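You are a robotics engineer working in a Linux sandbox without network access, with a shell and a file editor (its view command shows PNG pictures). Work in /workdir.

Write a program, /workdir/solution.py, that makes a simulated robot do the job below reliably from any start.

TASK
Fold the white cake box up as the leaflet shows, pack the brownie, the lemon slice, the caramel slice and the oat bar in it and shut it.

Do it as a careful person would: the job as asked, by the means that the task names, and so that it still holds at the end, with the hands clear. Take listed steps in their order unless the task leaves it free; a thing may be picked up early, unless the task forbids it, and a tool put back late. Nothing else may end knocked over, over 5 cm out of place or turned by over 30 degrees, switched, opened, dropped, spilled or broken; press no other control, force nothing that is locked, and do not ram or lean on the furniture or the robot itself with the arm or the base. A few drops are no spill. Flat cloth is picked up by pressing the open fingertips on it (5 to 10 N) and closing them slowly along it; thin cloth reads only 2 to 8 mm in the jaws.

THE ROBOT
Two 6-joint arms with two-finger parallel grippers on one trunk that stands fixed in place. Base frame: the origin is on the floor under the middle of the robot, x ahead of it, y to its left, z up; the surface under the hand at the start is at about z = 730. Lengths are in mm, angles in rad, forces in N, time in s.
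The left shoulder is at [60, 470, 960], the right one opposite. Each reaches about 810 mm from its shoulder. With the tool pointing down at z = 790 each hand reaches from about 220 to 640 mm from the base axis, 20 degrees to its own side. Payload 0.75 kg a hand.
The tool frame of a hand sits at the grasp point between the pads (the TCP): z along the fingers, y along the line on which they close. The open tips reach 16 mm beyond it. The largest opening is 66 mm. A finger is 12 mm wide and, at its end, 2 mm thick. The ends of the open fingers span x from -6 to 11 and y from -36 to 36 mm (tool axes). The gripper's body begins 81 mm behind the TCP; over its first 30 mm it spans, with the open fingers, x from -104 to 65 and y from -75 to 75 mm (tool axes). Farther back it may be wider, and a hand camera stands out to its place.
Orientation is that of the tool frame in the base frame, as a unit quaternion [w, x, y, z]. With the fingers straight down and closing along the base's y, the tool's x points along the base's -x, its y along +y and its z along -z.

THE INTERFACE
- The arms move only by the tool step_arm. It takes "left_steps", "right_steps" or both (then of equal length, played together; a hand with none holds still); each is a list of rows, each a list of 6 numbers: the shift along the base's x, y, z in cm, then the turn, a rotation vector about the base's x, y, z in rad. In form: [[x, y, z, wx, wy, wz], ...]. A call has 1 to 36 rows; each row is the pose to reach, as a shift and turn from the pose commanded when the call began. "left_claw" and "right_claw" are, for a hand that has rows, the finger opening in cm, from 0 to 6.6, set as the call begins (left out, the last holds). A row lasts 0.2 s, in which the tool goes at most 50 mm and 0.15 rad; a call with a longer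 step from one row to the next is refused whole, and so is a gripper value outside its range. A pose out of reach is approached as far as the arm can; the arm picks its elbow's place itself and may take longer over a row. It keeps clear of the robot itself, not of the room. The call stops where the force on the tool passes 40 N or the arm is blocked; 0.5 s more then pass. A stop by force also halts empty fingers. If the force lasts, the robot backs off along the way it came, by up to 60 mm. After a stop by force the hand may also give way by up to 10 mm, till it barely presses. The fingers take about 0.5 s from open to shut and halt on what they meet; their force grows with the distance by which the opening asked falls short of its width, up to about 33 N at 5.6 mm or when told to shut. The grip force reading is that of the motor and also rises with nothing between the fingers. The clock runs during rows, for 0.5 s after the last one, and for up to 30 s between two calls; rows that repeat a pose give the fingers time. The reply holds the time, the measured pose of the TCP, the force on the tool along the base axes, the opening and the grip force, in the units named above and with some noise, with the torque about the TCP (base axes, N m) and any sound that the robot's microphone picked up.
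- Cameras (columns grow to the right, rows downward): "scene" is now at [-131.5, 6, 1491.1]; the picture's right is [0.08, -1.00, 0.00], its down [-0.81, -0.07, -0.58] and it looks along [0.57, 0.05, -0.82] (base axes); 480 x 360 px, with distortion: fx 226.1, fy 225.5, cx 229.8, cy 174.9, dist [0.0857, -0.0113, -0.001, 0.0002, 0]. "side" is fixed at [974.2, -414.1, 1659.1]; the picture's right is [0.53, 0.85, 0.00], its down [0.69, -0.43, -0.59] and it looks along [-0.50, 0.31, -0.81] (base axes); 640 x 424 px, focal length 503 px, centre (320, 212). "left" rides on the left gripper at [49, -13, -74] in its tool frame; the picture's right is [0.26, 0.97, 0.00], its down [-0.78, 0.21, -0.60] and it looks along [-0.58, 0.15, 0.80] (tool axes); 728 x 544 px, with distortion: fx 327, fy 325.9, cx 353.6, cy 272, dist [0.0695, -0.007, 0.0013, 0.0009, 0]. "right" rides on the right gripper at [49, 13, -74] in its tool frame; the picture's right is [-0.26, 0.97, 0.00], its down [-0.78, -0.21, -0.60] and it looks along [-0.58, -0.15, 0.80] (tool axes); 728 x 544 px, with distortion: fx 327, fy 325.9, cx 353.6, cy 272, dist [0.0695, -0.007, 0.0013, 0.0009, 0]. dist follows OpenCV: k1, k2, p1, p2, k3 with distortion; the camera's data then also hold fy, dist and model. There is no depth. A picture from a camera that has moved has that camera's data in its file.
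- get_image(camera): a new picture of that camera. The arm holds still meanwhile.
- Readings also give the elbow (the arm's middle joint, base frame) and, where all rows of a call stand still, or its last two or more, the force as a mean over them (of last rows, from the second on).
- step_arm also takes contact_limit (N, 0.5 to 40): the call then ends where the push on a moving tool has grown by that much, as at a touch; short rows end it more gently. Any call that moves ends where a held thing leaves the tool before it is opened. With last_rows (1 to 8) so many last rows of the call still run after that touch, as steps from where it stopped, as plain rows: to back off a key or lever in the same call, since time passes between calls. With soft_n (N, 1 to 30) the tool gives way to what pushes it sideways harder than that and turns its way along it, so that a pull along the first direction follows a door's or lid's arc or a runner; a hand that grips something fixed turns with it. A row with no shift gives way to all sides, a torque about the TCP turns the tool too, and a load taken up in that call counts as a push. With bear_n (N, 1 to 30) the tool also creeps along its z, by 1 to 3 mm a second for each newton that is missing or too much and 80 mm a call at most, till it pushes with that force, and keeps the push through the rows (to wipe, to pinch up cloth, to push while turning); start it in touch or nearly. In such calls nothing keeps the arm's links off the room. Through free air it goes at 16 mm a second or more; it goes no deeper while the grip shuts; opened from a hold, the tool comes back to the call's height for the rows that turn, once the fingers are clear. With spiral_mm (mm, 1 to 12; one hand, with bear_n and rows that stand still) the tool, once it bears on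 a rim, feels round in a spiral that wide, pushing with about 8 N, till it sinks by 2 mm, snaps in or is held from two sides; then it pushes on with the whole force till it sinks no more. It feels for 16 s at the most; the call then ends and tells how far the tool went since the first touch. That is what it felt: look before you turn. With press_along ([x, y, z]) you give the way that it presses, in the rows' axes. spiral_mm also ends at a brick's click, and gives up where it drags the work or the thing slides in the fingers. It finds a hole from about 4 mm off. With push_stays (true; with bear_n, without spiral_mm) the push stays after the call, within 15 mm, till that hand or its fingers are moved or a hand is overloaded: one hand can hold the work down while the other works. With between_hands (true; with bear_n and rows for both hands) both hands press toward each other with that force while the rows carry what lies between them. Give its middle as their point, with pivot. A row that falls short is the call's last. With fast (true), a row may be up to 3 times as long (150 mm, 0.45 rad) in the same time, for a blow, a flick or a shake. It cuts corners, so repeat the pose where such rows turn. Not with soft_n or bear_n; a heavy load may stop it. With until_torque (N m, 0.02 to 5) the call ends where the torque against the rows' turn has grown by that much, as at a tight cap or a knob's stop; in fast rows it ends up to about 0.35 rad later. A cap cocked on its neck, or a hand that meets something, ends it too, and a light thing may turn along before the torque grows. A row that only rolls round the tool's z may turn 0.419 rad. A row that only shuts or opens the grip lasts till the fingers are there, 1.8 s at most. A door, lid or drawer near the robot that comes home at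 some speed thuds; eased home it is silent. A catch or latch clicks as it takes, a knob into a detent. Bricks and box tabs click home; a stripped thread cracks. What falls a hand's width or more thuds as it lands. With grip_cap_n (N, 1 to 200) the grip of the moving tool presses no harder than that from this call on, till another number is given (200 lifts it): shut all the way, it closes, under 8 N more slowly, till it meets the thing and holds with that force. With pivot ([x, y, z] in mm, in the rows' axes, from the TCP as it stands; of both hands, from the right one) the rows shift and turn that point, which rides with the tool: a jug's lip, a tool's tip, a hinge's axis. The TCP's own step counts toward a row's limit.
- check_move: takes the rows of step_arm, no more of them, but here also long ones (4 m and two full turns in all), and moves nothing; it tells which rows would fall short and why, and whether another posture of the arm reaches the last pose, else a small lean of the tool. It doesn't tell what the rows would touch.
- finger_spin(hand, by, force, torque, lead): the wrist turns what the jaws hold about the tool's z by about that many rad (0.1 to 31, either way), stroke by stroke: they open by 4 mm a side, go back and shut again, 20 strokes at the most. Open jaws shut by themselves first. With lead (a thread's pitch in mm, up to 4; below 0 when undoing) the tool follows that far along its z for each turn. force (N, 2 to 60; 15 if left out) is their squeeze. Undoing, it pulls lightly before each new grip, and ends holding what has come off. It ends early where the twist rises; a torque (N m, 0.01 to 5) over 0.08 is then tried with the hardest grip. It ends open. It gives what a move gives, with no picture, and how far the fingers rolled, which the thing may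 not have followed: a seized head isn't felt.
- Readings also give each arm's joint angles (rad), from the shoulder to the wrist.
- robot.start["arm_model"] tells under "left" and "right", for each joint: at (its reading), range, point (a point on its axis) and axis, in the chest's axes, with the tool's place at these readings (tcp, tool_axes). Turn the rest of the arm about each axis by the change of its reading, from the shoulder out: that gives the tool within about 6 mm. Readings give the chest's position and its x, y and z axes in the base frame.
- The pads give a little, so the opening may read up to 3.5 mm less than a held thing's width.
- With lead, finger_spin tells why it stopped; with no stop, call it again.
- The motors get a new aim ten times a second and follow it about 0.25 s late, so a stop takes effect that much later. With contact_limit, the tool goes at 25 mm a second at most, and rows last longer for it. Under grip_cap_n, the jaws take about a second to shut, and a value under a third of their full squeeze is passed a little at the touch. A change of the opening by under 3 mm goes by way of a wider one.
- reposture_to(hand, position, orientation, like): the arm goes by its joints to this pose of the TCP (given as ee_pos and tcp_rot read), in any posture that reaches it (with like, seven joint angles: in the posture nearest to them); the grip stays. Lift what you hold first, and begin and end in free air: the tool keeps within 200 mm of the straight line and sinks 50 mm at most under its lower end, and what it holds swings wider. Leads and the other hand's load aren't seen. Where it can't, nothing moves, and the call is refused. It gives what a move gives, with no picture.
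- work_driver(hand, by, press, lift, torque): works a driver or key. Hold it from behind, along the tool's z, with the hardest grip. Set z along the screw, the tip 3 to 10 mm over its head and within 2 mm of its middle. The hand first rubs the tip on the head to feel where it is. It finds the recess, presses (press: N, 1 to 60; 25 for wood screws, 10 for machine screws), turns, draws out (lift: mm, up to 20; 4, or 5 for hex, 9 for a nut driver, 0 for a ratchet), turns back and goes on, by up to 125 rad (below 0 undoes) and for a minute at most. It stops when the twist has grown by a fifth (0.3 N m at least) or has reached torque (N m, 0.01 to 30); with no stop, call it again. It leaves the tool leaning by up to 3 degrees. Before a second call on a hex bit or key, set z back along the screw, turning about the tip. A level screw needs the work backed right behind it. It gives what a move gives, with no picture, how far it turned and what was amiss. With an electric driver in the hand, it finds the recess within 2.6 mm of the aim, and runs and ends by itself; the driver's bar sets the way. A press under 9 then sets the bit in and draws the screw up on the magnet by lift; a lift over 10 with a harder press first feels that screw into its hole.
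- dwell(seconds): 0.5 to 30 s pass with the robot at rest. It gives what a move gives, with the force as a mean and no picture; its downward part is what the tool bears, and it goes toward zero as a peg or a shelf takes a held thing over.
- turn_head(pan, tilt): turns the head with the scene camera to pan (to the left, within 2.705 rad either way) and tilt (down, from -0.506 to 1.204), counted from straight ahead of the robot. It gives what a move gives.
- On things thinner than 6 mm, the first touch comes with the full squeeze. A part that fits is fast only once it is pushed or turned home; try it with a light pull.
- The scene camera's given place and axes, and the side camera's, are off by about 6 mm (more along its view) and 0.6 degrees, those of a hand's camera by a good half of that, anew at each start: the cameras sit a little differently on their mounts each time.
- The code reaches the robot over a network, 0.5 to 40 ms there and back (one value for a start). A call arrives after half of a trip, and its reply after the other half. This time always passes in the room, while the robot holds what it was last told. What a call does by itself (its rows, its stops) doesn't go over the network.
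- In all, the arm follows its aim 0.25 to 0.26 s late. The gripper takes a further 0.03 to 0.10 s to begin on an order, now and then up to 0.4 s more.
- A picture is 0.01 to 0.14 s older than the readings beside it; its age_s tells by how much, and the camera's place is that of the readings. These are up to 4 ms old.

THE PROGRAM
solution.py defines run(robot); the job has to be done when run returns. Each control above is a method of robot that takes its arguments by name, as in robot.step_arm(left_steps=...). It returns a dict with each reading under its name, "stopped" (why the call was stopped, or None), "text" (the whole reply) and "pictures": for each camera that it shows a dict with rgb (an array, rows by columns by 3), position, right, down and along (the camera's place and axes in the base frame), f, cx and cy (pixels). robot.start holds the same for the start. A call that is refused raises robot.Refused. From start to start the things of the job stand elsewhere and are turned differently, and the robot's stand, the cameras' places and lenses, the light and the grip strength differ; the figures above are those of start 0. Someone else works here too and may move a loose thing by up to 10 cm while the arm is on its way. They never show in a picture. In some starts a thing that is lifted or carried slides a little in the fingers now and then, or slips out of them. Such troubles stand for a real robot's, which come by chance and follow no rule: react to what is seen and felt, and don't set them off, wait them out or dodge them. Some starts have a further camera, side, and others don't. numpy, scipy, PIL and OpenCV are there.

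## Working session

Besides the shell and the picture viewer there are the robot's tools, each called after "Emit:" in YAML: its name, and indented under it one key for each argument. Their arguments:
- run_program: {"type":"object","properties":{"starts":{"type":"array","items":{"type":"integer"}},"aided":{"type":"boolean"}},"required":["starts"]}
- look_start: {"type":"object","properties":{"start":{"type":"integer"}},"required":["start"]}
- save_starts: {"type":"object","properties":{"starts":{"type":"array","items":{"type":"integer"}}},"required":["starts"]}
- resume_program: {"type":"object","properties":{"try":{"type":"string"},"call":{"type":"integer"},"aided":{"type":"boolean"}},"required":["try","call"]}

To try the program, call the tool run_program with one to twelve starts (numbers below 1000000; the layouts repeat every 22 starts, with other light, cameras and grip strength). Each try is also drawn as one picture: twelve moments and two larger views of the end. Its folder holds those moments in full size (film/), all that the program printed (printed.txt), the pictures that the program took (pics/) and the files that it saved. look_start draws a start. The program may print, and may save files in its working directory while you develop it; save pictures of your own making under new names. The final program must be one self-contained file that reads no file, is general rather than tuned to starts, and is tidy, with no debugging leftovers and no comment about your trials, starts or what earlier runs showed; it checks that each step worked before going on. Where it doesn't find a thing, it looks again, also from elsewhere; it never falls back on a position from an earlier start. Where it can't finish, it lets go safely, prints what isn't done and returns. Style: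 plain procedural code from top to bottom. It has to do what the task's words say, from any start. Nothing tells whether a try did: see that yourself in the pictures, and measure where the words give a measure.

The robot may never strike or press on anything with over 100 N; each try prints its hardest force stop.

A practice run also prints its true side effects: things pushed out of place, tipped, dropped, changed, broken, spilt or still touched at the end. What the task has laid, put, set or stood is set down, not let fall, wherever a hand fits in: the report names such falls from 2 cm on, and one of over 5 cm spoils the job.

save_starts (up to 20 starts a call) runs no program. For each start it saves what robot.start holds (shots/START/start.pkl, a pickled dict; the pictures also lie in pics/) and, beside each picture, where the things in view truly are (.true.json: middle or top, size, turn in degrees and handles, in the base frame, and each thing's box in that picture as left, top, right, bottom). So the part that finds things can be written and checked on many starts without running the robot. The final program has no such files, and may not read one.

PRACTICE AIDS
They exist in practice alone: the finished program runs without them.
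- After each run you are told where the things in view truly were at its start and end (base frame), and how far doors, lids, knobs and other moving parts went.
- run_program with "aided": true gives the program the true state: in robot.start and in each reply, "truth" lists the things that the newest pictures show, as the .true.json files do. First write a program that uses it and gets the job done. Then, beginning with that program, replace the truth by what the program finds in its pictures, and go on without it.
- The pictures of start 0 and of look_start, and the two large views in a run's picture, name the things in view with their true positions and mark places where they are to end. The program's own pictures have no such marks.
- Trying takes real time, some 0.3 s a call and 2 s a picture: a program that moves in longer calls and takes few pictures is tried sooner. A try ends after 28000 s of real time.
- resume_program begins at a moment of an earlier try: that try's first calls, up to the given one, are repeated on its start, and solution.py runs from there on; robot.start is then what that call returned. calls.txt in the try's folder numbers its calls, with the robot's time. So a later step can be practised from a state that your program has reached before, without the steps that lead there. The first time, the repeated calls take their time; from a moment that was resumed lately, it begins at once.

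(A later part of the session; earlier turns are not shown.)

```bash
cd /workdir && ls && wc -l src/*.py && cat src/f_fold.py
```

```text
__pycache__
b.sh
dev
l.sh
pics
q.sh
r.sh
runs
s.sh
shots
solution.py
src
start0
t.sh
  268 src/a_arm.py
  372 src/b_see.py
  150 src/c_cal.py
   60 src/d_cake.py
  196 src/e_work.py
  271 src/f_fold.py
  186 src/g_pack.py
   83 src/h_run.py
 1586 total
# ---------------------------------------------------------------- folding

# The panels that are simply folded up: where the right hand looks from, where along the crease it
# lifts the edge and where it folds, the angle that should stay, the angle to fold to, and the force.
FOLDS = {"near wall": ((-112, -70, 75), -70, -55, 86, 150, 7),
         "far wall": ((112, -70, 75), -70, -55, 86, 150, 12),
         "near wing": ((-107, -235, 75), -235, -205, 91, 157, 7),
         "far wing": ((107, -235, 75), -235, -205, 91, 157, 7),
         "flap": ((-35, -275, 115), 0, 0, 52, 100, 5)}


def hinge(name, station):
    """A point so far along a panel's crease, the way and length that the flat panel leads off, and how to turn the jaws."""
    crease, out = PANELS[INDEX[name]][2:4]
    across, along = (-EX, EY) if out[0] else (EY, EX)
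    crease, out = vec(*crease, 0) + along * station, vec(*out, 0)
    steps = np.arange(0, 60, 0.25)
    return crease, out, steps[PLAN[blank_cell(crease + np.outer(steps, out))] == INDEX[name]].max(), across


def prise(robot, name, station):
    """Lifts the edge of a panel off the table with the right hand.

    One fingertip pins the card at the crease, the other closes on the panel's edge,
    and the hand tips over the first one.
    """
    def pose(lean, opening, force=0, height=0, inward=0, leverage=1):
        point, tool, push = at(crease + (BOARD + height) * EZ - 2 * out, pointing(out * np.tan(lean * DEG) - EZ, across),
                               -force * EZ - inward * out, -(out @ across) * opening / 2)
        return point, tool, push * vec(1, 1, 1, leverage, leverage, leverage)

    crease, out, length, across = hinge(name, station)
    span = length * np.cos(angle(name) * DEG) + 1
    level, wide = -2.6 / span / DEG, span + 9
    force = np.interp(stretch("right", *pose(0, span)[:2]), (270, 420), (17, 22))
    travel(robot, {"right": pose(level, wide, 0, 8)}, 60, {"right": wide})
    move(robot, {"right": [pose(level, wide), pose(level, wide, 10, leverage=0), pose(level, wide, force, leverage=0.4)]}, 3)
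    move(robot, {"right": [pose(level, span, force, 0, 3, 0.4)] * 3}, 4, {"right": span - 12}, grip_cap_n=14)
    move(robot, {"right": [pose(lean, span, force, 0, 4) for lean in (0, 3)]}, 8)
    move(robot, {"right": [pose(lean, span, np.interp(lean, (20, 40), (force, 10)), 0, 4)
                           for lean in range(4, 41, 4)]}, 8, grip_cap_n=20)
    robot.dwell(seconds=2)
    move(robot, {"right": [pose(40, span, 0, 4)]}, claws={"right": span + 2})
    move(robot, {"right": [pose(40, 66, 0, 6), pose(level, 66, 0, 30)]}, 30, {"right": 66}, grip_cap_n=200)


def sweep(robot, name, station, end, force):
    """Folds a lifted panel over to the angle end with the inside of a right finger and holds it there to set."""
    def pose(fold, gap=0, load=1):
        along, face = (out * np.cos(a * DEG) + EZ * np.sin(a * DEG) for a in (fold, fold + 90))
        point = crease + BOARD / 2 * (EZ - face) + length * along - 11 * (EZ if fold < 90 else along) + gap * out
        tool = pointing(out * np.tan(np.interp(fold, (40, 90), (-10, 0)) * DEG) + EY * np.tan(slant * DEG) - EZ, across)
        push = (face * np.interp(fold, (start, min(start + 20, end - 13), end - 12, end), (0, 5, 5, force))
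                - along * np.interp(fold, (35, 60), (5, 0)))
        return at(np.maximum(point, (-np.inf, -np.inf, 3)), tool, load * push, (out @ across) * 33)

    crease, out, length, across = hinge(name, station)
    start, slant = min(angle(name), 80), 20 * (name == "far wall")
    beside = pose(start, 6, 0)
    travel(robot, {"right": (beside[0] + 30 * EZ, beside[1])}, claws={"right": 66})
    move(robot, {"right": [beside] + [pose(fold) for fold in np.r_[start, np.linspace(start, end, 28)]]}, 8)
    robot.dwell(seconds=10)
    clear = pose(min(90, end - 20), 10, 0)
    move(robot, {"right": [pose(fold, 0, 0) for fold in (150, 130, 110, 90) if fold < end] + [clear, raised(clear, 75)]}, 15)


def fold_panel(robot, name, place, holder):
    """Folds a wall, a wing or the flap up until it stays there; the left hand holds the box as holder says."""
    eye, lift_at, fold_at, wanted, end, force = FOLDS[name]
    moved = {name: (0, 130), **{panel[0]: (-45, 5) for panel in PANELS if panel[1] == name}}
    swept_from = -90
    for _ in range(14):
        look(robot, "right", at(eye, slanted(0, 0, hinge(name, lift_at)[3])), moved)
        if abs(angle(name) - swept_from) < 5 and swept_from < 45:
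            look_round(robot, moved)
        if angle(name) >= wanted:
            return
        if not lies_at(place, 25):
            bring_box(robot, place, 12)
        elif not attempt(robot, hold, "left", *holder):
            look_round(robot, moved)
        elif angle(name) < max(14, min(swept_from + 3, 25)):
            attempt(robot, prise, name, lift_at)
        elif attempt(robot, sweep, name, fold_at, end, force):
            swept_from, end, force, wanted = angle(name), end + 1, min(force + 4, 15), wanted - 1
    raise GiveUp("the " + name + " is not folded up")


def fold_walls(robot):
    for side in ("far", "near"):
        bring_box(robot, place_for(side), 12)
        fold_panel(robot, side + " wall", place_for(side), (vec(0, 100, BOARD), tool_frame(-70, 40, 0), 18))
        rise(robot, 90)


def push_ear(robot, side, pusher, start, end):
    """Folds the ear on a hand's side from the angle start to end and holds it there, while the other hand holds the wall."""
    def pose(hand, outward, onward, height=30):
        lean = 48 if (hand, side) == ("left", "far") else 45
        return at((SIDES[side] * (101.6 + outward), SIGN[hand] * (83 + onward), height),
                  slanted(0, -SIGN[hand] * lean, SIGN[hand] * EX))

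    holder, grip = ("left", -20) if pusher == "right" else ("right", -55)
    outside, opening = np.clip(16 - start, 24, 38), 3 + 37 * np.tan((180 - end) * DEG)
    travel(robot, {holder: pose(holder, 0, grip, 80), pusher: pose(pusher, outside, 28, 80)}, 100, {holder: 50, pusher: 0})
    move(robot, {holder: [pose(holder, 0, grip, 25)]}, 12)
    move(robot, {holder: [pose(holder, 0, grip, 25)] * 3}, claws={holder: 0}, grip_cap_n=200)
    move(robot, {pusher: [pose(pusher, outside, 28), pose(pusher, -20, 28), pose(pusher, -32, 15)]}, 8)
    move(robot, {pusher: [pose(pusher, -20, 15)] + [pose(pusher, -7, onward) for onward in (15, 0, -10, -20, -33)]},
         15, {pusher: 52})
    move(robot, {pusher: [pose(pusher, BOARD / 2 - opening / 2, -33)] * 2}, 15, {pusher: opening})
    robot.dwell(seconds=10)
    move(robot, {pusher: [pose(pusher, -12, onward) for onward in (-33, -20, -10, 0, 10)] + [pose(pusher, -12, 22, 80)]},
         8, {pusher: 52})
    move(robot, {holder: [pose(holder, 0, grip, 25)] * 2 + [pose(holder, 0, grip, 80)]}, 15, {holder: 40})


def fold_ears(robot):
    """Folds the four ears in until they stay nearly square."""
    places = {"near": place_for("near"), "far": vec(352, lane(), 4 * DEG)}
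    for side, (pusher, ear) in itertools.product(SIDES, (("right", " back ear"), ("left", " front ear"))):
        for end in (148, 150, 152, 154):
            if angle(side + ear) < 72:
                bring_box(robot, places[side], 12)
                attempt(robot, push_ear, side, pusher, angle(side + ear), end)
                travel(robot, {"left": aside()})
                look(robot, "right", at((SIDES[side] * 65, -75, 95), slanted(0, 0, -EX)),
                     {side + " wall": (70, 110), side + ear: (-45, 120)})
        if angle(side + ear) < 72:
            raise GiveUp("the " + side + ear + " is not folded in")


def hold_base(robot):
    hold(robot, "right", vec(20, -40, BOARD), tool_frame(70, 35, -90), 13)


def crease_front(robot):
    """Takes the end of the front wall in the left hand, creases it upright and then lifts the wall by it."""
    def pose(wall, slope, push=0, back=0, way=0):
        ray, along, off = (vec(0, np.cos(a * DEG), np.sin(a * DEG)) for a in (wall, slope, way))
        return at(vec(-55, 86.6, BOARD / 2) + 58 * ray + 22 * along + back * off, pointing(-along, EY), push * EZ)

    lies = angle("front") + angle("top") + angle("inner")
    start = max(angle("front"), 5), np.clip(lies, 50, 92)
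    hold_base(robot)
    travel(robot, {"left": pose(*start, 0, 35, lies)}, 70, {"left": 60})
    move(robot, {"left": [pose(*start)]}, 6)
    move(robot, {"left": [pose(*start)] * 5}, claws={"left": 0}, grip_cap_n=200)
    for first, last in (((*start, -5), (0, 92, -5)), ((0, 92, 4), (48, 92, 4))):
        move(robot, {"left": [pose(*stage) for stage in np.linspace(first, last, 12)]})
        robot.dwell(seconds=10)
    move(robot, {"left": [pose(27, 78)]}, 4)
    move(robot, {"left": [pose(27, 78)] * 3 + [pose(27, 78, 0, 55, 80)]}, 10, {"left": 66})


def roll_front(robot):
    """Stands the front wall up with one left finger; then the other strokes its end down over the ears."""
    def pose(y, z, slant, sideways=0, opening=66, force=0):
        return at((-56, y, z), slanted(sideways, -slant, EY), -force * EZ, opening / 2)

    start, bend = angle("front") * DEG, angle("top") + angle("inner")
    y, z = 97 + 58 * np.cos(start), max(58 * np.sin(start) - 9, 3)
    overhang, high = max(52 * np.cos(start + bend * DEG), 0), np.interp(bend, (58, 80), (50, 45))
    travel(robot, {"left": pose(y + overhang, z + 30, 47)}, headroom(), {"left": 66})
    move(robot, {"left": [pose(y, z, 47), pose(y - 18, z, 47)] + [
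        pose(88 + high * np.cos(fold), high * np.sin(fold), 45)
        for fold in np.linspace(np.arctan2(z, y - 106), np.pi / 2, 10)]}, 8)
    move(robot, {"left": [pose(88, high, slant) for slant in (50, 55, 60, 65, 70)] + [pose(89, 33, 70)]}, 6)
    move(robot, {"left": [pose(88, 45, 70, 0, 34)] * 2}, claws={"left": 34})
    move(robot, {"left": [pose(88, 44, 45, 0, 34), pose(88, 37, 25, 15, 34), pose(88, 28, 3, 20, 34)]}, 3)
    move(robot, {"left": [pose(88, 28, 3, 20, 20)]}, 10, {"left": 20})
    move(robot, {"left": [pose(88, 15, 3, 20, 20, 6)]}, 3)


def lock_front(robot):
    """Doubles the front wall over and pinches it with the left hand; the right presses its tabs into the slots."""
    def press(height, force=0):
        return at((84, 82, height), tool_frame(120, 10, 0), -force * EZ)

    pinch = at((-56, 83.2, 15), slanted(20, 0, EY), -5 * EZ)
    hold_base(robot)
    roll_front(robot)
    move(robot, {"left": [pinch] * 5}, claws={"left": 0}, grip_cap_n=200)
    travel(robot, {"right": press(66)}, 80, {"right": 14})
    move(robot, {"right": [press(56, force) for force in (0, 10, 10, 18, 18)]}, 3)
    move(robot, {"left": [pinch] * 5}, claws={"left": 0}, grip_cap_n=5)
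    for force in range(22, 41, 3):
        move(robot, {"right": [press(55, force)] * 4})
        if force > 27 and ARM["right"]["force"][2] > 32 or ARM["right"]["force"][2] > 35:
            break
    move(robot, {"left": [pinch] * 8}, claws={"left": 66}, grip_cap_n=200)
    move(robot, {"left": [at(point, slanted(20, 0, EY)) for point in ((-56, 83, 15), (-76, 83, 70), (-100, 130, 110))]}, 15)
    rise(robot, 100, ["right"])


def fold_front(robot):
    """Raises the front wall and rolls it over until both tabs have clicked into their slots."""
    moved = {"front": (0, 96), "top": (0, 96), "inner": (0, 130)}
    SOUNDS.clear()
    for _ in range(16):
        if angle("front") + angle("top") + angle("inner") < 12:
            bring_box(robot, vec(352, lane(), 4 * DEG), 15)
            travel(robot, {"left": aside()})
            attempt(robot, prise, "inner", -15)
            look(robot, "right", at((-40, 150, 90), slanted(0, 14, EY)), {"inner": (0, 40)})
            continue
        if angle("front") < 12 or angle("top") + angle("inner") < 35:
            bring_box(robot, vec(352, max(lane(), -160), 4 * DEG), 15)
            attempt(robot, crease_front)
        else:
            bring_box(robot, vec(365, -138, 3 * DEG), 18)
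            attempt(robot, lock_front)
        if " ".join(SOUNDS).count("click") >= 2:
            expect({"front": 89.5, "top": 86, "inner": 93.5, "near front ear": 90, "far front ear": 90})
            LOCKED.extend(family(["top", "near front ear", "far front ear"]))
            moved = {"front": (40, 90)}
        travel(robot, {"right": at((60, -150, 100), slanted(0, 25, EY))}, 100)
        look(robot, "left", at((-60, 135, 125), slanted(0, -18, EY)), moved)
        if LOCKED and angle("front") > 80:
            expect({"front": 89.5})
            LOCKED.append(INDEX["front"])
            return
    raise GiveUp("the front wall's tabs are not locked")


def raise_lid(robot):
    """Pinches both wings square, and raises the back wall and the lid by the near one."""
    def pose(x, fold, height=0):
        along, face = (vec(0, -np.cos(a * DEG), np.sin(a * DEG)) for a in (fold, fold + 90))
        return at(vec(x, -86.5, BOARD / 2) + 150 * along + (22 + height) * face, slanted(0, 25 - 0.65 * fold, -EX))

    start = max(angle("back"), 0)
    hold_front(robot)
    for x in (96.5, -96.5):
        move(robot, {"right": [raised(ARM["right"]["aim"], headroom()), pose(x, start, 50), pose(x, start)]},
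             claws={"right": 40})
        move(robot, {"right": [pose(x, start)] * 8}, claws={"right": 0}, grip_cap_n=14)
        if x < 0:
            move(robot, {"right": [pose(x, fold) for fold in np.linspace(start, 85, 18)]})
            robot.dwell(seconds=10)
        move(robot, {"right": [ARM["right"]["aim"]] * 3}, claws={"right": 30}, grip_cap_n=200)
    rise(robot, 250, ["right"])


def hold_front(robot):
    hold(robot, "left", vec(0, 76, 54), tool_frame(-90, 50, 90), 13)


def fold_lid(robot):
    """Folds the lid's wings and flap in."""
    travel(robot, {hand: parked(hand) for hand in HANDS}, 130)
    tray = find_tray(take(robot, "scene"))
    ROOM["tray"] = ROOM["tray"] if tray is None else tray
    place, holder = beside_tray() + vec(26, -8, 0), (vec(-20, -55, BOARD), tool_frame(-70, 38, 90), 18)
    bring_box(robot, place, 10)
    for name in ("near wing", "far wing", "flap"):
        fold_panel(robot, name, place, holder)


def fold_back(robot):
    """Raises the back wall with the lid."""
    bring_box(robot, beside_tray(), 10)
    for _ in range(3):
        attempt(robot, raise_lid)
        expect({"near wing": 90, "far wing": 90})
        look(robot, "right", at((-40, -190, 250), slanted(0, 0, EY)), {"back": (0, 90)})
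        if angle("back") > 14:
            return
    raise GiveUp("the back wall is not raised")
```

```bash
cd /workdir && cat dev/e3.py && cat r.sh b.sh s.sh q.sh && cat dev/dbg.py
```

```text
def lev(robot,name,station,pin=2,yaw=0,roll=0,top=10.5):
    def pose(lean, opening, force=0, height=0, inward=0, leverage=1):
        tool=rot(np.cross(out,EZ)*lean*DEG)@rot_z(yaw*DEG)@rot(out*roll*DEG)@pointing(-EZ,across)
        point, tool, push = at(crease + (BOARD + height+abs(roll)*0.1) * EZ - pin * out, tool,
                               -force * EZ - inward * out, -(out @ across) * opening / 2)
        return point, tool, push * vec(1, 1, 1, leverage, leverage, leverage)
    crease, out, length, across = hinge(name, station)
    span = length + pin-1
    level, wide = -2.6 / span / DEG, min(span + 9,66)
    force = np.interp(stretch("right", *pose(0, span)[:2]), (270, 420), (17, 22))
    travel(robot, {"right": pose(level, wide, 0, 8)}, 40, {"right": wide})
    move(robot, {"right": [pose(level, wide), pose(level, wide, 10, leverage=0), pose(level, wide, force, leverage=0.4)]}, 3)
    move(robot, {"right": [pose(level, span, force, 0, 1, 0.4)] * 3}, 4, {"right": span - 14}, grip_cap_n=14)
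    move(robot,{'right':[pose(d,span,force,0,1) for d in (0,4,8,top)]})
    o=rot_z(BOX[0])@out;s='';robot.get_image(camera='right');A=true_box(TR)[INDEX[name]]/DEG
    for cap in (12,10,8,6,4,2):
        w=ARM['right']['width']
        s+=' | w%.1f g%.1f H%.0f T%.2f'%(w,ARM['right']['grip'],ARM['right']['force']@o,ARM['right']['torque']@np.cross(o,EZ))
        if w<span-12: break
        move(robot,{'right':[pose(top,span,force,0,1)]*3},grip_cap_n=cap)
    log(name,pin,yaw,roll,'A%.1f'%A,s)
    move(robot, {"right": [pose(top, span, 0, 4)]}, claws={"right": span + 2})
    move(robot, {"right": [pose(top, 66, 0, 6), pose(level, 66, 0, 30)]}, 30, {"right": 66}, grip_cap_n=200)
    robot.get_image(camera='right');tb=true_box(TR)
    if tb[0]==tb[0]:
        BOX[[0,-2,-1]]+=(tb-T0[0])[[0,-2,-1]];T0[0]=tb
T0=[0]
def exp(robot):
    robot.get_image(camera='right');T0[0]=true_box(TR)
    for k in ({},dict(pin=8),dict(yaw=8),dict(yaw=-8),dict(roll=8),dict(roll=-8)): lev(robot,'far wall',-60,**k)
    lev(robot,'far wall',0);lev(robot,'flap',0,pin=8)
# r.sh RUN CALL files...: builds a solution.py that restores the state of that moment and runs exp(robot)
cd /workdir; R=$(ls -d runs/$1*|head -1); N=$2; shift; shift
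python3 - $R $N > /tmp/st.py <<'PY'
import sys,base64,pickle,zlib
S=pickle.load(open(f"{sys.argv[1]}/st{sys.argv[2]}.pkl","rb"))
for h in S['ARM']: S['ARM'][h].setdefault('fingers',pickle.load(open('dev/fingers.pkl','rb')))
print(f'''
def run(robot):
    import base64
    r=pickle.loads(__import__('zlib').decompress(base64.b64decode({base64.b64encode(zlib.compress(pickle.dumps(S)))!r})))
    for h in HANDS: ARM[h].update(r['ARM'][h])
    BOX[:]=r['BOX'];SCENE_ERROR[:]=r['SCENE_ERROR'];ROOM.update(r['ROOM']);LOCKED[:]=r.get('LOCKED',[]);NC[0]={sys.argv[2]}
    try: exp(Spy(robot))
    except (GiveUp,Stopped) as e: log('FAIL',e)
def sync(robot,cam='side'):
    robot.get_image(camera=cam);t=true_box(TR);BOX[1:-2]=np.where(np.isnan(t),BOX,t)[1:-2];return t
def loc(p): return (p-vec(*BOX[-2:],TABLE))@rot_z(BOX[0])
''')
PY
./b.sh /tmp/st.py "$@"
cd /workdir; cat src/*.py dev/dbg.py "$@" > solution.py && python3 -m py_compile solution.py
# short form of the logs
cd /workdir; ./l.sh "$@" | python3 -c "
import sys,re
last={};out=''
for l in sys.stdin:
    l=l.strip();m=re.match(r'(\d+): (see|UNSEEN) (.*)\| err(.*)',l)
    if l.startswith('=='): out+='\n'+l+'\n';last={};continue
    if m:
        d={k:int(v) for k,v in re.findall(r'(\w+)=(-?\d+)',m[3])};ch=[f'{k}{v}' for k,v in d.items() if abs(v-last.get(k,0))>3.5];last.update({k:v for k,v in d.items() if abs(v-last.get(k,0))>3.5})
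        e=[x for x in m[4].split() if abs(int(re.search(r'[+-]\d+',x)[0]))>(7 if x[0] in 'xy' else 2 if x[0]=='t' else 14 if x[0] in 'TI' else 7)]
        out+=(' UNSEEN' if m[2]!='see' else '')+(' ['+' '.join(ch)+(' ERR '+' '.join(e) if e else '')+']' if ch or e else '')
    elif not l.endswith('hold left'): out+='; '+l.replace(': ',':',1)[:170]
print(out)"
cd /workdir; ./l.sh "$@" | sed 's/ z\[[^]]*\]//g; s/ g[0-9.]*//g; s/\.[0-9]*//g; s/\[ /[/g; s/ \]/]/g'
import pickle,time
np.set_printoptions(precision=1,suppress=True,linewidth=200)
LOG=[];TR={};ALLT={};REC=[];NC=[0];WATCH=[''];TRACE=[]
def log(*a):
    LOG.append(f'{NC[0]}: '+' '.join(str(x) for x in a)); open('log.txt','w').write('\n'.join(LOG)+'\n')
TN={'front':'front wall','top':'wall top','inner':'inner wall','back':'back wall','lid':'lid','flap':'lid flap'}
for a,b in(('near','right'),('far','left')): TN.update({a+' wall':b+' side',a+' front ear':b+' front ear',a+' back ear':b+' back ear',a+' wing':b+' lid wing'})
SHORT='th F T I B L Fl Sn Efn Ebn Wn Sf Eff Ebf Wf x y'.split()
def true_box(T):
    b=np.full(len(BOX),np.nan)
    for k,n in TN.items():
        if 'white cake box '+n in T: b[INDEX[k]]=T['white cake box '+n]['now']*DEG
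    t=T.get('white cake box')
    if t: b[0]=wrap((t['yaw']+180)*DEG);b[-2:]=t['centre'][:2]
    return b
def state(): return dict(ARM={h:dict(ARM[h]) for h in HANDS},BOX=BOX.copy(),SCENE_ERROR=SCENE_ERROR.copy(),ROOM=dict(ROOM),LOCKED=list(LOCKED))
class Spy:
    def __init__(s,r): s.r=r;s.start=r.start;s.Refused=r.Refused
    def __getattr__(s,n):
        def f(**k):
            NC[0]+=1
            try: r=getattr(s.r,n)(**k)
            except s.Refused as e: log('REFUSED',n,str(e)[:200]);raise
            if r.get('stopped'): log('STOP',r['stopped'][:150])
            for l in r['text'].splitlines():
                if 'heard' in l or 'reach' in l: log(l[:200])
            if n=='get_image':
                TR.clear();TR.update({t['name']:t for t in r.get('truth',[])})
                ALLT.update(TR)
                REC.append(dict(state(),n=NC[0],cam=k['camera'],truth=dict(TR),pic={a:b for a,b in r['pictures'][k['camera']].items() if a!='rgb'}));pickle.dump(REC,open('rec.pkl','wb'))
            if TRACE and n in('step_arm','dwell'):
                read(r);log('     ',*[f"{h[0]} {pose_of(h)[0]-(0,0,730)} w{r[h+'_width']:.1f} g{r[h+'_grip_force']:.1f} F{ARM[h]['force']} z{pose_of(h)[1][:2,2]/DEG}" for h in TRACE])
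            if WATCH[0] and n=='step_arm':
                t={t['name']:t for t in s.r.get_image(camera='side' if 'side' in s.start['pictures'] else 'scene')['truth']};NC[0]+=1
                log('   ',' '.join(f'{a}{x:.0f}' for a,x in zip(SHORT,true_box(t)/np.r_[np.full(15,DEG),1,1]) if a in WATCH[0].split() and x==x),*[f"{h[0]}:w{r[h+'_width']:.0f}" for h in HANDS if h+'_steps' in k])
            return r
        return f
def fmt(b,ref=None):
    v=np.r_[b[:-2]/DEG,b[-2:]]
    if ref is None: return ' '.join(f'{k}={x:.0f}' for k,x in zip(SHORT,v))
    return ' '.join(f'{k}{x:+.0f}' for k,x in zip(SHORT,v-np.r_[ref[:-2]/DEG,ref[-2:]]) if abs(x)>2.5)
_believe=believe
def believe(views,guess,moved):
    t=time.time();REC[-1].update(moved=moved,nv=len(views),guess=[g.copy() for g in guess]);pickle.dump(REC,open('rec.pkl','wb'))
    ok=_believe(views,guess,moved);T={}
    for r in REC[-len(views):]: T.update(r['truth'])
    tb=true_box(T);log('  see' if ok else '  UNSEEN',fmt(BOX),'| err',fmt(BOX,tb))
    if CHEAT and T:
        bad=abs(tb-BOX)>np.r_[np.full(len(PANELS),6*DEG),7,7];BOX[bad]=tb[bad];return True
    return ok
def loc(p): return (p-vec(*BOX[-2:],TABLE))@rot_z(BOX[0])
def st(): log('      ',loc(pose_of('left')[0]),ARM['left']['force'],loc(pose_of('right')[0]),ARM['right']['force'])
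CHEAT=0
_attempt=attempt
def attempt(robot,action,*a):
    log(action.__name__,*[x for x in a if isinstance(x,(str,list))]);pickle.dump(state(),open(f'st{NC[0]}.pkl','wb'))
    return _attempt(robot,action,*a)
_run=run
def print(*a): log(*a)
def run(robot): _run(Spy(robot))
_find_cake=find_cake
def find_cake(view,name,near,radius,enough):
    p=_find_cake(view,name,near,radius,enough);t=TR.get(name)
    if t and radius!=90:
        d=np.linalg.norm(vec(*t['centre'][:2])-near[:2])
        if p is None and d<radius: log('  MISSED',name,t['centre'],t['tilt'],radius)
        if p is not None:
            e=np.r_[p[:2]-t['centre'][:2],(p[2]/DEG-t['yaw']+90)%180-90]
            if abs(e[:2]).max()>(25 if view['camera']=='scene' else 9) or abs(e[2])>7 and view['camera']!='scene': log('  cake err',name,e,radius)
    return p
_cg=choose_grasp
def choose_grasp(*a):
    r=_cg(*a)
    if TRACE: log('  grasp',r[0][0]/DEG,r[0][1:],r[1],round(r[2],1),loc(vec(*r[3])))
    return r
SPLIT=[0];_play=play
def play(robot,paths,claws=None,**k):
    n=len(list(paths.values())[0])
    if not SPLIT[0] or n<=SPLIT[-1]: return _play(robot,paths,claws,**k)
    for i in range(0,n,SPLIT[0]): _play(robot,{h:p[i:i+SPLIT[0]] for h,p in paths.items()},claws if i==0 else None,**k)
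```

```bash
cd /workdir && cat src/a_arm.py src/e_work.py
```

```text
"""Fold the cake box, pack the four cakes in it and shut it.

Lengths are in mm and angles in rad. A hand's pose is the point midway between the
ends of its fingers together with the rotation matrix of its tool frame.
"""
import itertools
import re

import cv2
import numpy as np
from scipy.ndimage import gaussian_filter, map_coordinates
from scipy.spatial.transform import Rotation

DEG = np.pi / 180
EX, EY, EZ = np.eye(3)
HANDS = ("left", "right")
SIGN = {"left": 1.0, "right": -1.0}
TABLE = 730.0


class GiveUp(Exception):
    """A step could not be finished."""


class Stopped(Exception):
    """The robot cut a move short."""


def vec(*values):
    return np.array(values, float)


def unit(v):
    return v / np.linalg.norm(v)


def wrap(angle):
    return (angle + np.pi) % (2 * np.pi) - np.pi


def rot(vector):
    return cv2.Rodrigues(np.asarray(vector, float))[0]


def rotvec(matrix):
    return Rotation.from_matrix(matrix).as_rotvec()


def rot_y(angle):
    c, s = np.cos(angle), np.sin(angle)
    return np.array([[c, 0, s], [0, 1, 0], [-s, 0, c]])


def rot_z(angle):
    c, s = np.cos(angle), np.sin(angle)
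    return np.array([[c, -s, 0], [s, c, 0], [0, 0, 1]])


# ---------------------------------------------------------------- the arms

SHOULDER = {hand: vec(60, 470 * SIGN[hand], 960) for hand in HANDS}
UPPER_ARM = vec(59.55, 0, 300)
FOREARM = 300.0
WRIST_TO_TCP = 200.0
TIP = vec(4, 0, 16)
STIFFNESS = vec(80, 230, 230, 30, 60, 15)
DOWN = np.diag([-1.0, 1, -1])

# Corners of the hand, from the fingertips in the tool's axes.
HAND_CORNERS = np.array([(x, way * y, z) for way in (1, -1) for x, y, z in (
    (0, 36, 0), (0, 75, -97), (62, 40, -77), (-108, 25, -97), (-108, 25, -150), (0, 50, -250))], float)

# Per arm: its readings, the pose last aimed at and the one commanded for it, and how far the
# true joints (offset) and the camera (mount) are from the read ones.
ARM = {hand: {"offset": np.zeros(6), "mount": np.zeros(6)} for hand in HANDS}
SOUNDS = []


def forward(hand, q):
    """The pose of a hand at the joint angles q."""
    upper = rot_z(q[0]) @ rot_y(q[1])
    fore = upper @ rot_y(q[2])
    tool = fore @ rot_z(q[3]) @ rot_y(q[4]) @ rot_z(q[5])
    wrist = SHOULDER[hand] + upper @ UPPER_ARM + fore[:, 2] * FOREARM
    return wrist + tool @ (TIP + EZ * WRIST_TO_TCP), tool


def inverse(hand, point, tool):
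    """The joint angles for a pose, with the elbow up and the wrist bent down."""
    wrist = point - tool @ (TIP + EZ * WRIST_TO_TCP) - SHOULDER[hand]
    upper, crook = np.linalg.norm(UPPER_ARM), np.arctan2(UPPER_ARM[0], UPPER_ARM[2])
    bend = np.arccos(np.clip((wrist @ wrist - upper**2 - FOREARM**2) / (2 * upper * FOREARM), -1, 1))
    heading = np.arctan2(wrist[1], wrist[0])
    lean = (np.arctan2(np.hypot(wrist[0], wrist[1]), wrist[2])
            - np.arctan2(FOREARM * np.sin(bend), upper + FOREARM * np.cos(bend)))
    m = (rot_z(heading) @ rot_y(lean + bend)).T @ tool
    return vec(heading, lean - crook, bend + crook, np.arctan2(m[1, 2], m[0, 2]),
               np.arccos(np.clip(m[2, 2], -1, 1)), np.arctan2(m[2, 1], -m[2, 0]))


def slack(q):
    """How far the joints sag beyond their command, and the half width of their dead band."""
    fore = rot_y(q[1] + q[2])
    wrist = fore @ rot_z(q[3])
    along = (wrist @ rot_y(q[4]))[:, 2]
    moment = vec(-along[1], along[0], 0)
    sag = vec(0, 0.987 * np.sin(q[1] + 0.196) + 0.55 * fore[0, 2] + 0.05 * along[0],
              0.527 * fore[0, 2] + 0.2 * along[0], 0.6 * moment @ fore[:, 2],
              0.3 * moment @ wrist[:, 1] + 0.05, 0)
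    band = vec(0.233, 0.231 + 0.431 * sag[1], 0.487, 0.11, 0.11, 0.37)
    return sag * DEG, band * DEG


def read(reply):
    """Takes the readings of a reply over."""
    for hand in HANDS:
        w, x, y, z = reply[hand + "_tcp_rot"]
        tool = Rotation.from_quat([x, y, z, w]).as_matrix()
        ARM[hand]["q"] = inverse(hand, reply[hand + "_ee_pos"] + tool @ TIP, tool)
        ARM[hand]["width"] = reply[hand + "_width"]
        ARM[hand]["force"] = np.array(reply[hand + "_wrist_force"])
        ARM[hand]["torque"] = np.array(reply[hand + "_torque"])
        ARM[hand]["grip"] = reply[hand + "_grip_force"]
    SOUNDS.extend(line for line in reply["text"].splitlines() if "heard" in line)


def pose_of(hand):
    """Where a hand truly is."""
    return forward(hand, ARM[hand]["q"] + ARM[hand]["offset"])


def jacobian(hand, q):
    """How far the fingertips go (m) and turn (rad) for each rad of each joint."""
    point, tool = forward(hand, q)
    moved = [forward(hand, q + step) for step in np.eye(6) * 1e-5]
    return np.array([np.r_[(p - point) / 1000, rotvec(r @ tool.T)] for p, r in moved]).T * 1e5


def commands_for(hand, poses):
    """The poses to command so that the hand, for all its sag and friction, follows the given ones.

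    A third item in a pose is the force with which the fingertips are to push there.
    """
    arm = ARM[hand]
    sag, band = slack(arm["q"])
    lead = np.clip(wrap(inverse(hand, *arm["command"]) + sag - arm["q"]) / band, -1, 1)
    last = arm["q"]
    commands = []
    for pose in poses:
        q = inverse(hand, *pose[:2]) - arm["offset"]
        sag, band = slack(q)
        lead = np.clip(lead + wrap(q - last) / (0.12 * band + 0.02 * DEG), -1, 1)
        strain = jacobian(hand, q).T @ pose[2] / STIFFNESS if len(pose) > 2 else 0
        commands.append(forward(hand, q - sag + lead * band + strain))
        last = q
    return commands


def rows_between(starts, goals, step, turn):
    """Evenly spaced poses of each hand from its start to its goal."""
    rows = 1 + int(max(max(np.linalg.norm(goals[hand][0] - starts[hand][0]) / step,
                           np.linalg.norm(rotvec(goals[hand][1] @ starts[hand][1].T)) / turn) for hand in goals))
    return [{hand: between(starts[hand], goals[hand], (row + 1) / rows) for hand in goals} for row in range(rows)]


def halted(hands):
    """Notes that a stop has put these hands' commands about where they stood."""
    for hand in hands:
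        ARM[hand]["command"] = forward(hand, ARM[hand]["q"] - 0.6 * slack(ARM[hand]["q"])[0])
        ARM[hand]["aim"] = pose_of(hand)
        ARM[hand]["unsure"] = True


def play(robot, paths, claws=None, carrying=False, **options):
    """Takes the hands through their poses, one pose a row; claws are openings in mm.

    Unless carrying, the move goes on if something slips from the fingers, as card does when it is stroked.
    """
    goals = [dict(zip(paths, poses)) for poses in zip(*(commands_for(hand, paths[hand]) for hand in paths))]
    openings = {hand + "_claw": claws[hand] / 10 for hand in paths if hand in (claws or {})}
    aims = {hand: paths[hand][-1] if hand in paths else ARM[hand]["aim"] for hand in HANDS}
    while goals:
        hands = list(goals[0])
        rows = [{hand: ARM[hand]["command"] for hand in hands}]
        for goal in goals:
            rows += rows_between(rows[-1], goal, 45, 0.14)
        rows, goals, steps = rows[1:37], rows[37:], {}
        for hand in hands:
            point, tool = ARM[hand]["command"]
            steps[hand + "_steps"] = [np.r_[(p - r @ TIP - point + tool @ TIP) / 10, rotvec(r @ tool.T)].tolist()
                                      for p, r, _ in (row[hand] for row in rows)]
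        reply = robot.step_arm(**steps, **openings, **options)
        read(reply)
        openings, stop = {}, reply["stopped"] or ""
        for hand in hands:
            ARM[hand]["command"], ARM[hand]["aim"] = rows[-1][hand][:2], aims[hand]
        if "left the tool" in stop and not carrying:
            goals = [{hand: goal.get(hand, ARM[hand]["command"]) for hand in HANDS}
                     for goal in rows[int(re.search(r"\d+", stop).group()) - 1:] + goals]
            halted(HANDS)
        elif stop or "out of reach" in reply["text"]:
            halted([hand for hand in HANDS if stop or hand + " hand out of reach" in reply["text"]])
            raise Stopped(stop or "out of reach")


def between(a, b, share):
    pushes = [pose[2] if len(pose) > 2 else np.zeros(6) for pose in (a, b)]
    return (a[0] + (b[0] - a[0]) * share, rot(rotvec(b[1] @ a[1].T) * share) @ a[1],
            pushes[0] + (pushes[1] - pushes[0]) * share)


def move(robot, ways, step=25.0, claws=None, **options):
    """Takes the hands through their waypoints in lockstep, by at most step mm a row."""
    paths = {hand: [] for hand in ways}
    last = {hand: ARM[hand]["aim"] for hand in ways}
    for index in range(max(len(way) for way in ways.values())):
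        goal = {hand: way[min(index, len(way) - 1)] for hand, way in ways.items()}
        rows = 1 + int(max(max(np.linalg.norm(goal[hand][0] - last[hand][0]) / step,
                               np.linalg.norm(rotvec(goal[hand][1] @ last[hand][1].T)) / 0.09)
                           for hand in ways))
        for hand in ways:
            paths[hand] += [between(last[hand], goal[hand], (row + 1) / rows) for row in range(rows)]
        last = goal
    play(robot, paths, claws, **options)


def raised(pose, height):
    """The pose, lifted if need be to this height over the table."""
    return vec(*pose[0][:2], max(pose[0][2], TABLE + height)), pose[1]


def travel(robot, goals, height=0, claws=None):
    """Takes the hands through free air to their poses: up to the height, across as the joints turn, and down."""
    ways = {}
    for hand, goal in goals.items():
        start, end = raised(ARM[hand]["aim"], height), raised(goal, height)
        joints = np.linspace(inverse(hand, *start), inverse(hand, *end), 6)[1:-1]
        heights = np.linspace(start[0][2], end[0][2], 6)[1:-1] - TABLE
        across = [raised(forward(hand, q), z) for q, z in zip(joints, heights)]
        ways[hand] = [ARM[hand]["aim"][:2], start] + across + [end, goal, goal]
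    move(robot, ways, 35, claws)


def tool_frame(heading, lean, roll):
    """Fingers that lean from straight down toward a heading, rolled about themselves (degrees)."""
    return rot_z(heading * DEG) @ rot_y(-lean * DEG) @ rot_z(roll * DEG) @ DOWN


def stretch(hand, point, tool):
    """How far the wrist is from the shoulder at a pose."""
    return np.linalg.norm(point - tool @ (TIP + EZ * WRIST_TO_TCP) - SHOULDER[hand])


def parked(hand):
    """A pose that leaves the scene camera's view of the table free."""
    return vec(380, 400 * SIGN[hand], TABLE + 240), DOWN


def reset_arms(robot):
    """Sends the arms to their parked poses by their joints, after which their commanded poses are known."""
    for hand in HANDS:
        point, tool = parked(hand)
        x, y, z, w = Rotation.from_matrix(tool).as_quat()
        joints = np.insert(inverse(hand, point, tool) * np.where((1, 0, 0, 1, 0, 1), -SIGN[hand], 1), 2, 0)
        read(robot.reposture_to(hand=hand, position=(point - tool @ TIP).tolist(), orientation=[w, x, y, z],
                                like=joints.tolist()))
        ARM[hand].update(command=(point, tool), aim=pose_of(hand), unsure=False)

# ---------------------------------------------------------------- working at the box

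def angle(name):
    """A panel's angle as last seen, in degrees."""
    return BOX[INDEX[name]] / DEG


def expect(angles):
    """Sets the angles (degrees) that panels should have now; the next look starts from them."""
    BOX[[INDEX[name] for name in angles]] = vec(*angles.values()) * DEG


def pointing(along, across):
    """The tool frame whose fingers point along one direction and close along the other."""
    z = unit(along)
    y = unit(across - z * (across @ z))
    return np.column_stack([np.cross(y, z), y, z])


def slanted(toward_x, toward_y, across):
    """Fingers that slant from straight down by these degrees toward x and y."""
    return pointing(vec(np.tan(toward_x * DEG), np.tan(toward_y * DEG), -1), across)


def at(point, tool, push=(0, 0, 0), finger=0.0):
    """The pose that brings the fingertips to a point of the box's frame and pushes there.

    With finger, it is the one fingertip that far along the tool's y that does so.
    """
    turn = rot_z(BOX[0])
    lever, push = turn @ tool @ EY * finger, turn @ push
    return vec(*BOX[-2:], TABLE) + turn @ point - lever, turn @ tool, np.r_[push, np.cross(lever, push) / 1000]


def headroom():
    """A height at which the fingertips pass over the box."""
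    return max(placed(panel_frames(BOX), EDGE_OWNER, EDGE_POINT)[:, 2].max() - TABLE + 25, 60)


def aside():
    """Where the left hand waits while the right one works alone."""
    return at((0, 350, 140), slanted(0, -15, EY))


def hold(robot, hand, point, tool, force):
    """Holds the box down with a hand's shut fingers, unless they do so there already."""
    pose, aim = at(point, tool, -force * EZ), ARM[hand]["aim"]
    if len(aim) < 3 or aim[2][2] > -force / 2 or np.linalg.norm(aim[0] - pose[0]) > 12:
        travel(robot, {hand: at(point + 9 * EZ, tool)}, headroom() + 20, {hand: 0})
        move(robot, {hand: [at(point, tool), pose]}, 4)


def rise(robot, height, hands=HANDS):
    move(robot, {hand: [ARM[hand]["aim"][:2], raised(ARM[hand]["aim"], height)] for hand in hands})


def let_go(robot):
    """Opens jaws that have something between them, draws both hands up out of the work and parks them."""
    claws = {hand: 66 for hand in HANDS if ARM[hand]["width"] > 1}
    for hand in HANDS * 2:
        point, tool = pose_of(hand)
        try:
            move(robot, {hand: [ARM[hand]["aim"][:2]] * 2}, claws=claws, grip_cap_n=200)
            if np.linalg.norm(point - parked(hand)[0]) > 40:
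                move(robot, {hand: [(point + 14 * EZ, tool), (point + 14 * EZ - 50 * tool[:, 2], tool)]}, 15)
                travel(robot, {hand: parked(hand)}, headroom() + 40)
        except (Stopped, robot.Refused):
            continue
    try:
        reset_arms(robot)
    except robot.Refused:
        halted(HANDS)


def attempt(robot, action, *arguments):
    """Does an action; if the robot stops it on the way, the hands let go. Tells whether it went undisturbed."""
    try:
        action(robot, *arguments)
        if not any(ARM[hand]["unsure"] for hand in HANDS):
            return True
    except (Stopped, robot.Refused):
        pass
    let_go(robot)
    return False


def believe(views, guesses, moved):
    """Takes over the box's state from the views, if they show the box and the moved panels well."""
    box, doubt, seen = track(views, guesses, moved)
    shown, due = support(seen, box, ALL_PANELS)
    if (shown < max(0.52 * due, 20) or max(doubt[-2:]) > 1.5
            or any(np.dot(support(seen, box, family([name])), (1, -0.4)) < -2 for name in moved)):
        return False
    BOX[:] = box
    return True


def look_round(robot, moved):
    """Finds the box anew: first with the scene camera, then from three sides with the hands."""
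    height = 270 if "lid" in moved or "back" in moved else max(headroom() + 20, 130)
    for _ in range(2):
        travel(robot, {hand: parked(hand) for hand in HANDS}, height)
        views, before = [take(robot, "scene")], BOX.copy()
        found = find_box(views[0], BOX, BOX[0] + np.arange(-45, 46, 5) * DEG)
        if found is not None:
            BOX[:] = found
        for hand, point, tool in (("right", (0, -250), slanted(0, 10, -EX)), ("right", (0, -90), slanted(0, 5, -EX)),
                                  ("left", (-50, 160), slanted(5, -20, EX))):
            travel(robot, {hand: at((*point, height), tool)}, claws={hand: 66})
            views.append(take(robot, hand))
            travel(robot, {hand: raised(parked(hand), height)})
        if believe(views, [before, BOX], moved):
            return
    raise GiveUp("the box can't be made out")


def look(robot, hand, pose, moved):
    """Looks at the box from a pose, and from elsewhere if that doesn't show it well."""
    travel(robot, {hand: pose}, pose[0][2] - TABLE, {hand: 66})
    if not believe([take(robot, hand)], [BOX], moved):
        look_round(robot, moved)


def lane():
    """The y at which the blank, with its front wall flat, lies clear of the tray."""
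    return np.clip(ROOM["tray"][:, 1].min() - 220, -175, -150)


def place_for(side):
    """Where the box has to lie (x, y, turn) for the hands to reach a side wall past the robot's body and the leaflet."""
    return vec(np.clip(ROOM["depth"] - 170, 400, 416) - 36 * (side == "far"), lane(), 0)


def beside_tray():
    """Where the box is packed."""
    return vec(380, np.clip(ROOM["tray"][:, 1].min() - 112, -62, -47), 0)


def lies_at(place, within):
    return np.linalg.norm(BOX[-2:] - place[:2]) < within and abs(BOX[0] - place[2]) < within / 200


def pressing(hand, spot, height, push=(0, 0, 0)):
    """A pose for shut fingers on or over a spot of the blank, leaning as far as the arm's reach asks.

    Near its shoulder the arm is stiff, and the push is eased.
    """
    point = at((*spot, height), DOWN)[0]
    away = (point - SHOULDER[hand])[:2]
    lean = np.arcsin(np.clip((np.linalg.norm(away) - 520) / 216, 0, 0.68)) / DEG
    share = np.interp(np.linalg.norm(away), (300, 450), (0.55, 1))
    return point, tool_frame(np.arctan2(*away[::-1]) / DEG, lean, 80 * SIGN[hand]), np.r_[push, 0, 0, 0] * share


def drag_blank(robot, place):
    """Slides the flat blank with the fingertips of both hands, first away from the tray and the leaflet."""
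    spots = {hand: (np.clip(330 - at((0, y, 0), DOWN)[0][0], -30, 50), y) for hand, y in zip(HANDS, (120, -170))}
    travel(robot, {hand: pressing(hand, spots[hand], 12) for hand in HANDS}, 90, {hand: 0 for hand in HANDS})
    move(robot, {hand: [pressing(hand, spots[hand], 2), pressing(hand, spots[hand], 2, -8 * EZ)] for hand in HANDS}, 5)
    start = BOX[[-2, -1, 0]]
    corner = np.r_[np.minimum(start, place)[:2], (start[2] + place[2]) / 2]
    ways = {hand: [ARM[hand]["aim"]] for hand in HANDS}
    for stage in (corner, place):
        BOX[[-2, -1, 0]] = stage
        for hand in HANDS:
            onward = pressing(hand, spots[hand], 2)[0] - ways[hand][-1][0]
            if np.linalg.norm(onward) > 3:
                ways[hand].append(pressing(hand, spots[hand], 2, 3.5 * unit(onward) - 8 * EZ))
    move(robot, {hand: ways[hand] + ways[hand][-1:] * (5 - len(ways[hand])) for hand in HANDS}, 8)
    move(robot, {hand: [pressing(hand, spots[hand], height) for height in (2, 70)] for hand in HANDS}, 12)


def carry_box(robot, place):
    """Slides the box by its far wall."""
    def grip(height):
        return at((101.6, -35, height), slanted(0, 18, -EX))

    travel(robot, {"right": grip(70), "left": aside()}, headroom(), {"right": 44})
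    move(robot, {"right": [grip(28)]}, 12)
    move(robot, {"right": [grip(28)] * 5}, claws={"right": 0}, grip_cap_n=20)
    BOX[[-2, -1, 0]] = place
    move(robot, {"right": [grip(28)] * 2}, 8)
    move(robot, {"right": [grip(28)] * 3 + [grip(70)]}, 15, {"right": 30}, grip_cap_n=200)


def bring_box(robot, place, within):
    """Brings the box to a place (x, y, turn), unless it is that near to it already."""
    for _ in range(5):
        if lies_at(place, within):
            return
        attempt(robot, carry_box if angle("far wall") > 70 else drag_blank, place)
        look(robot, "right", at((0, -90, headroom() + 20), slanted(0, 0, -EX)), {})
        within += 2
    raise GiveUp("the box can't be slid to where the hands can work on it")
```

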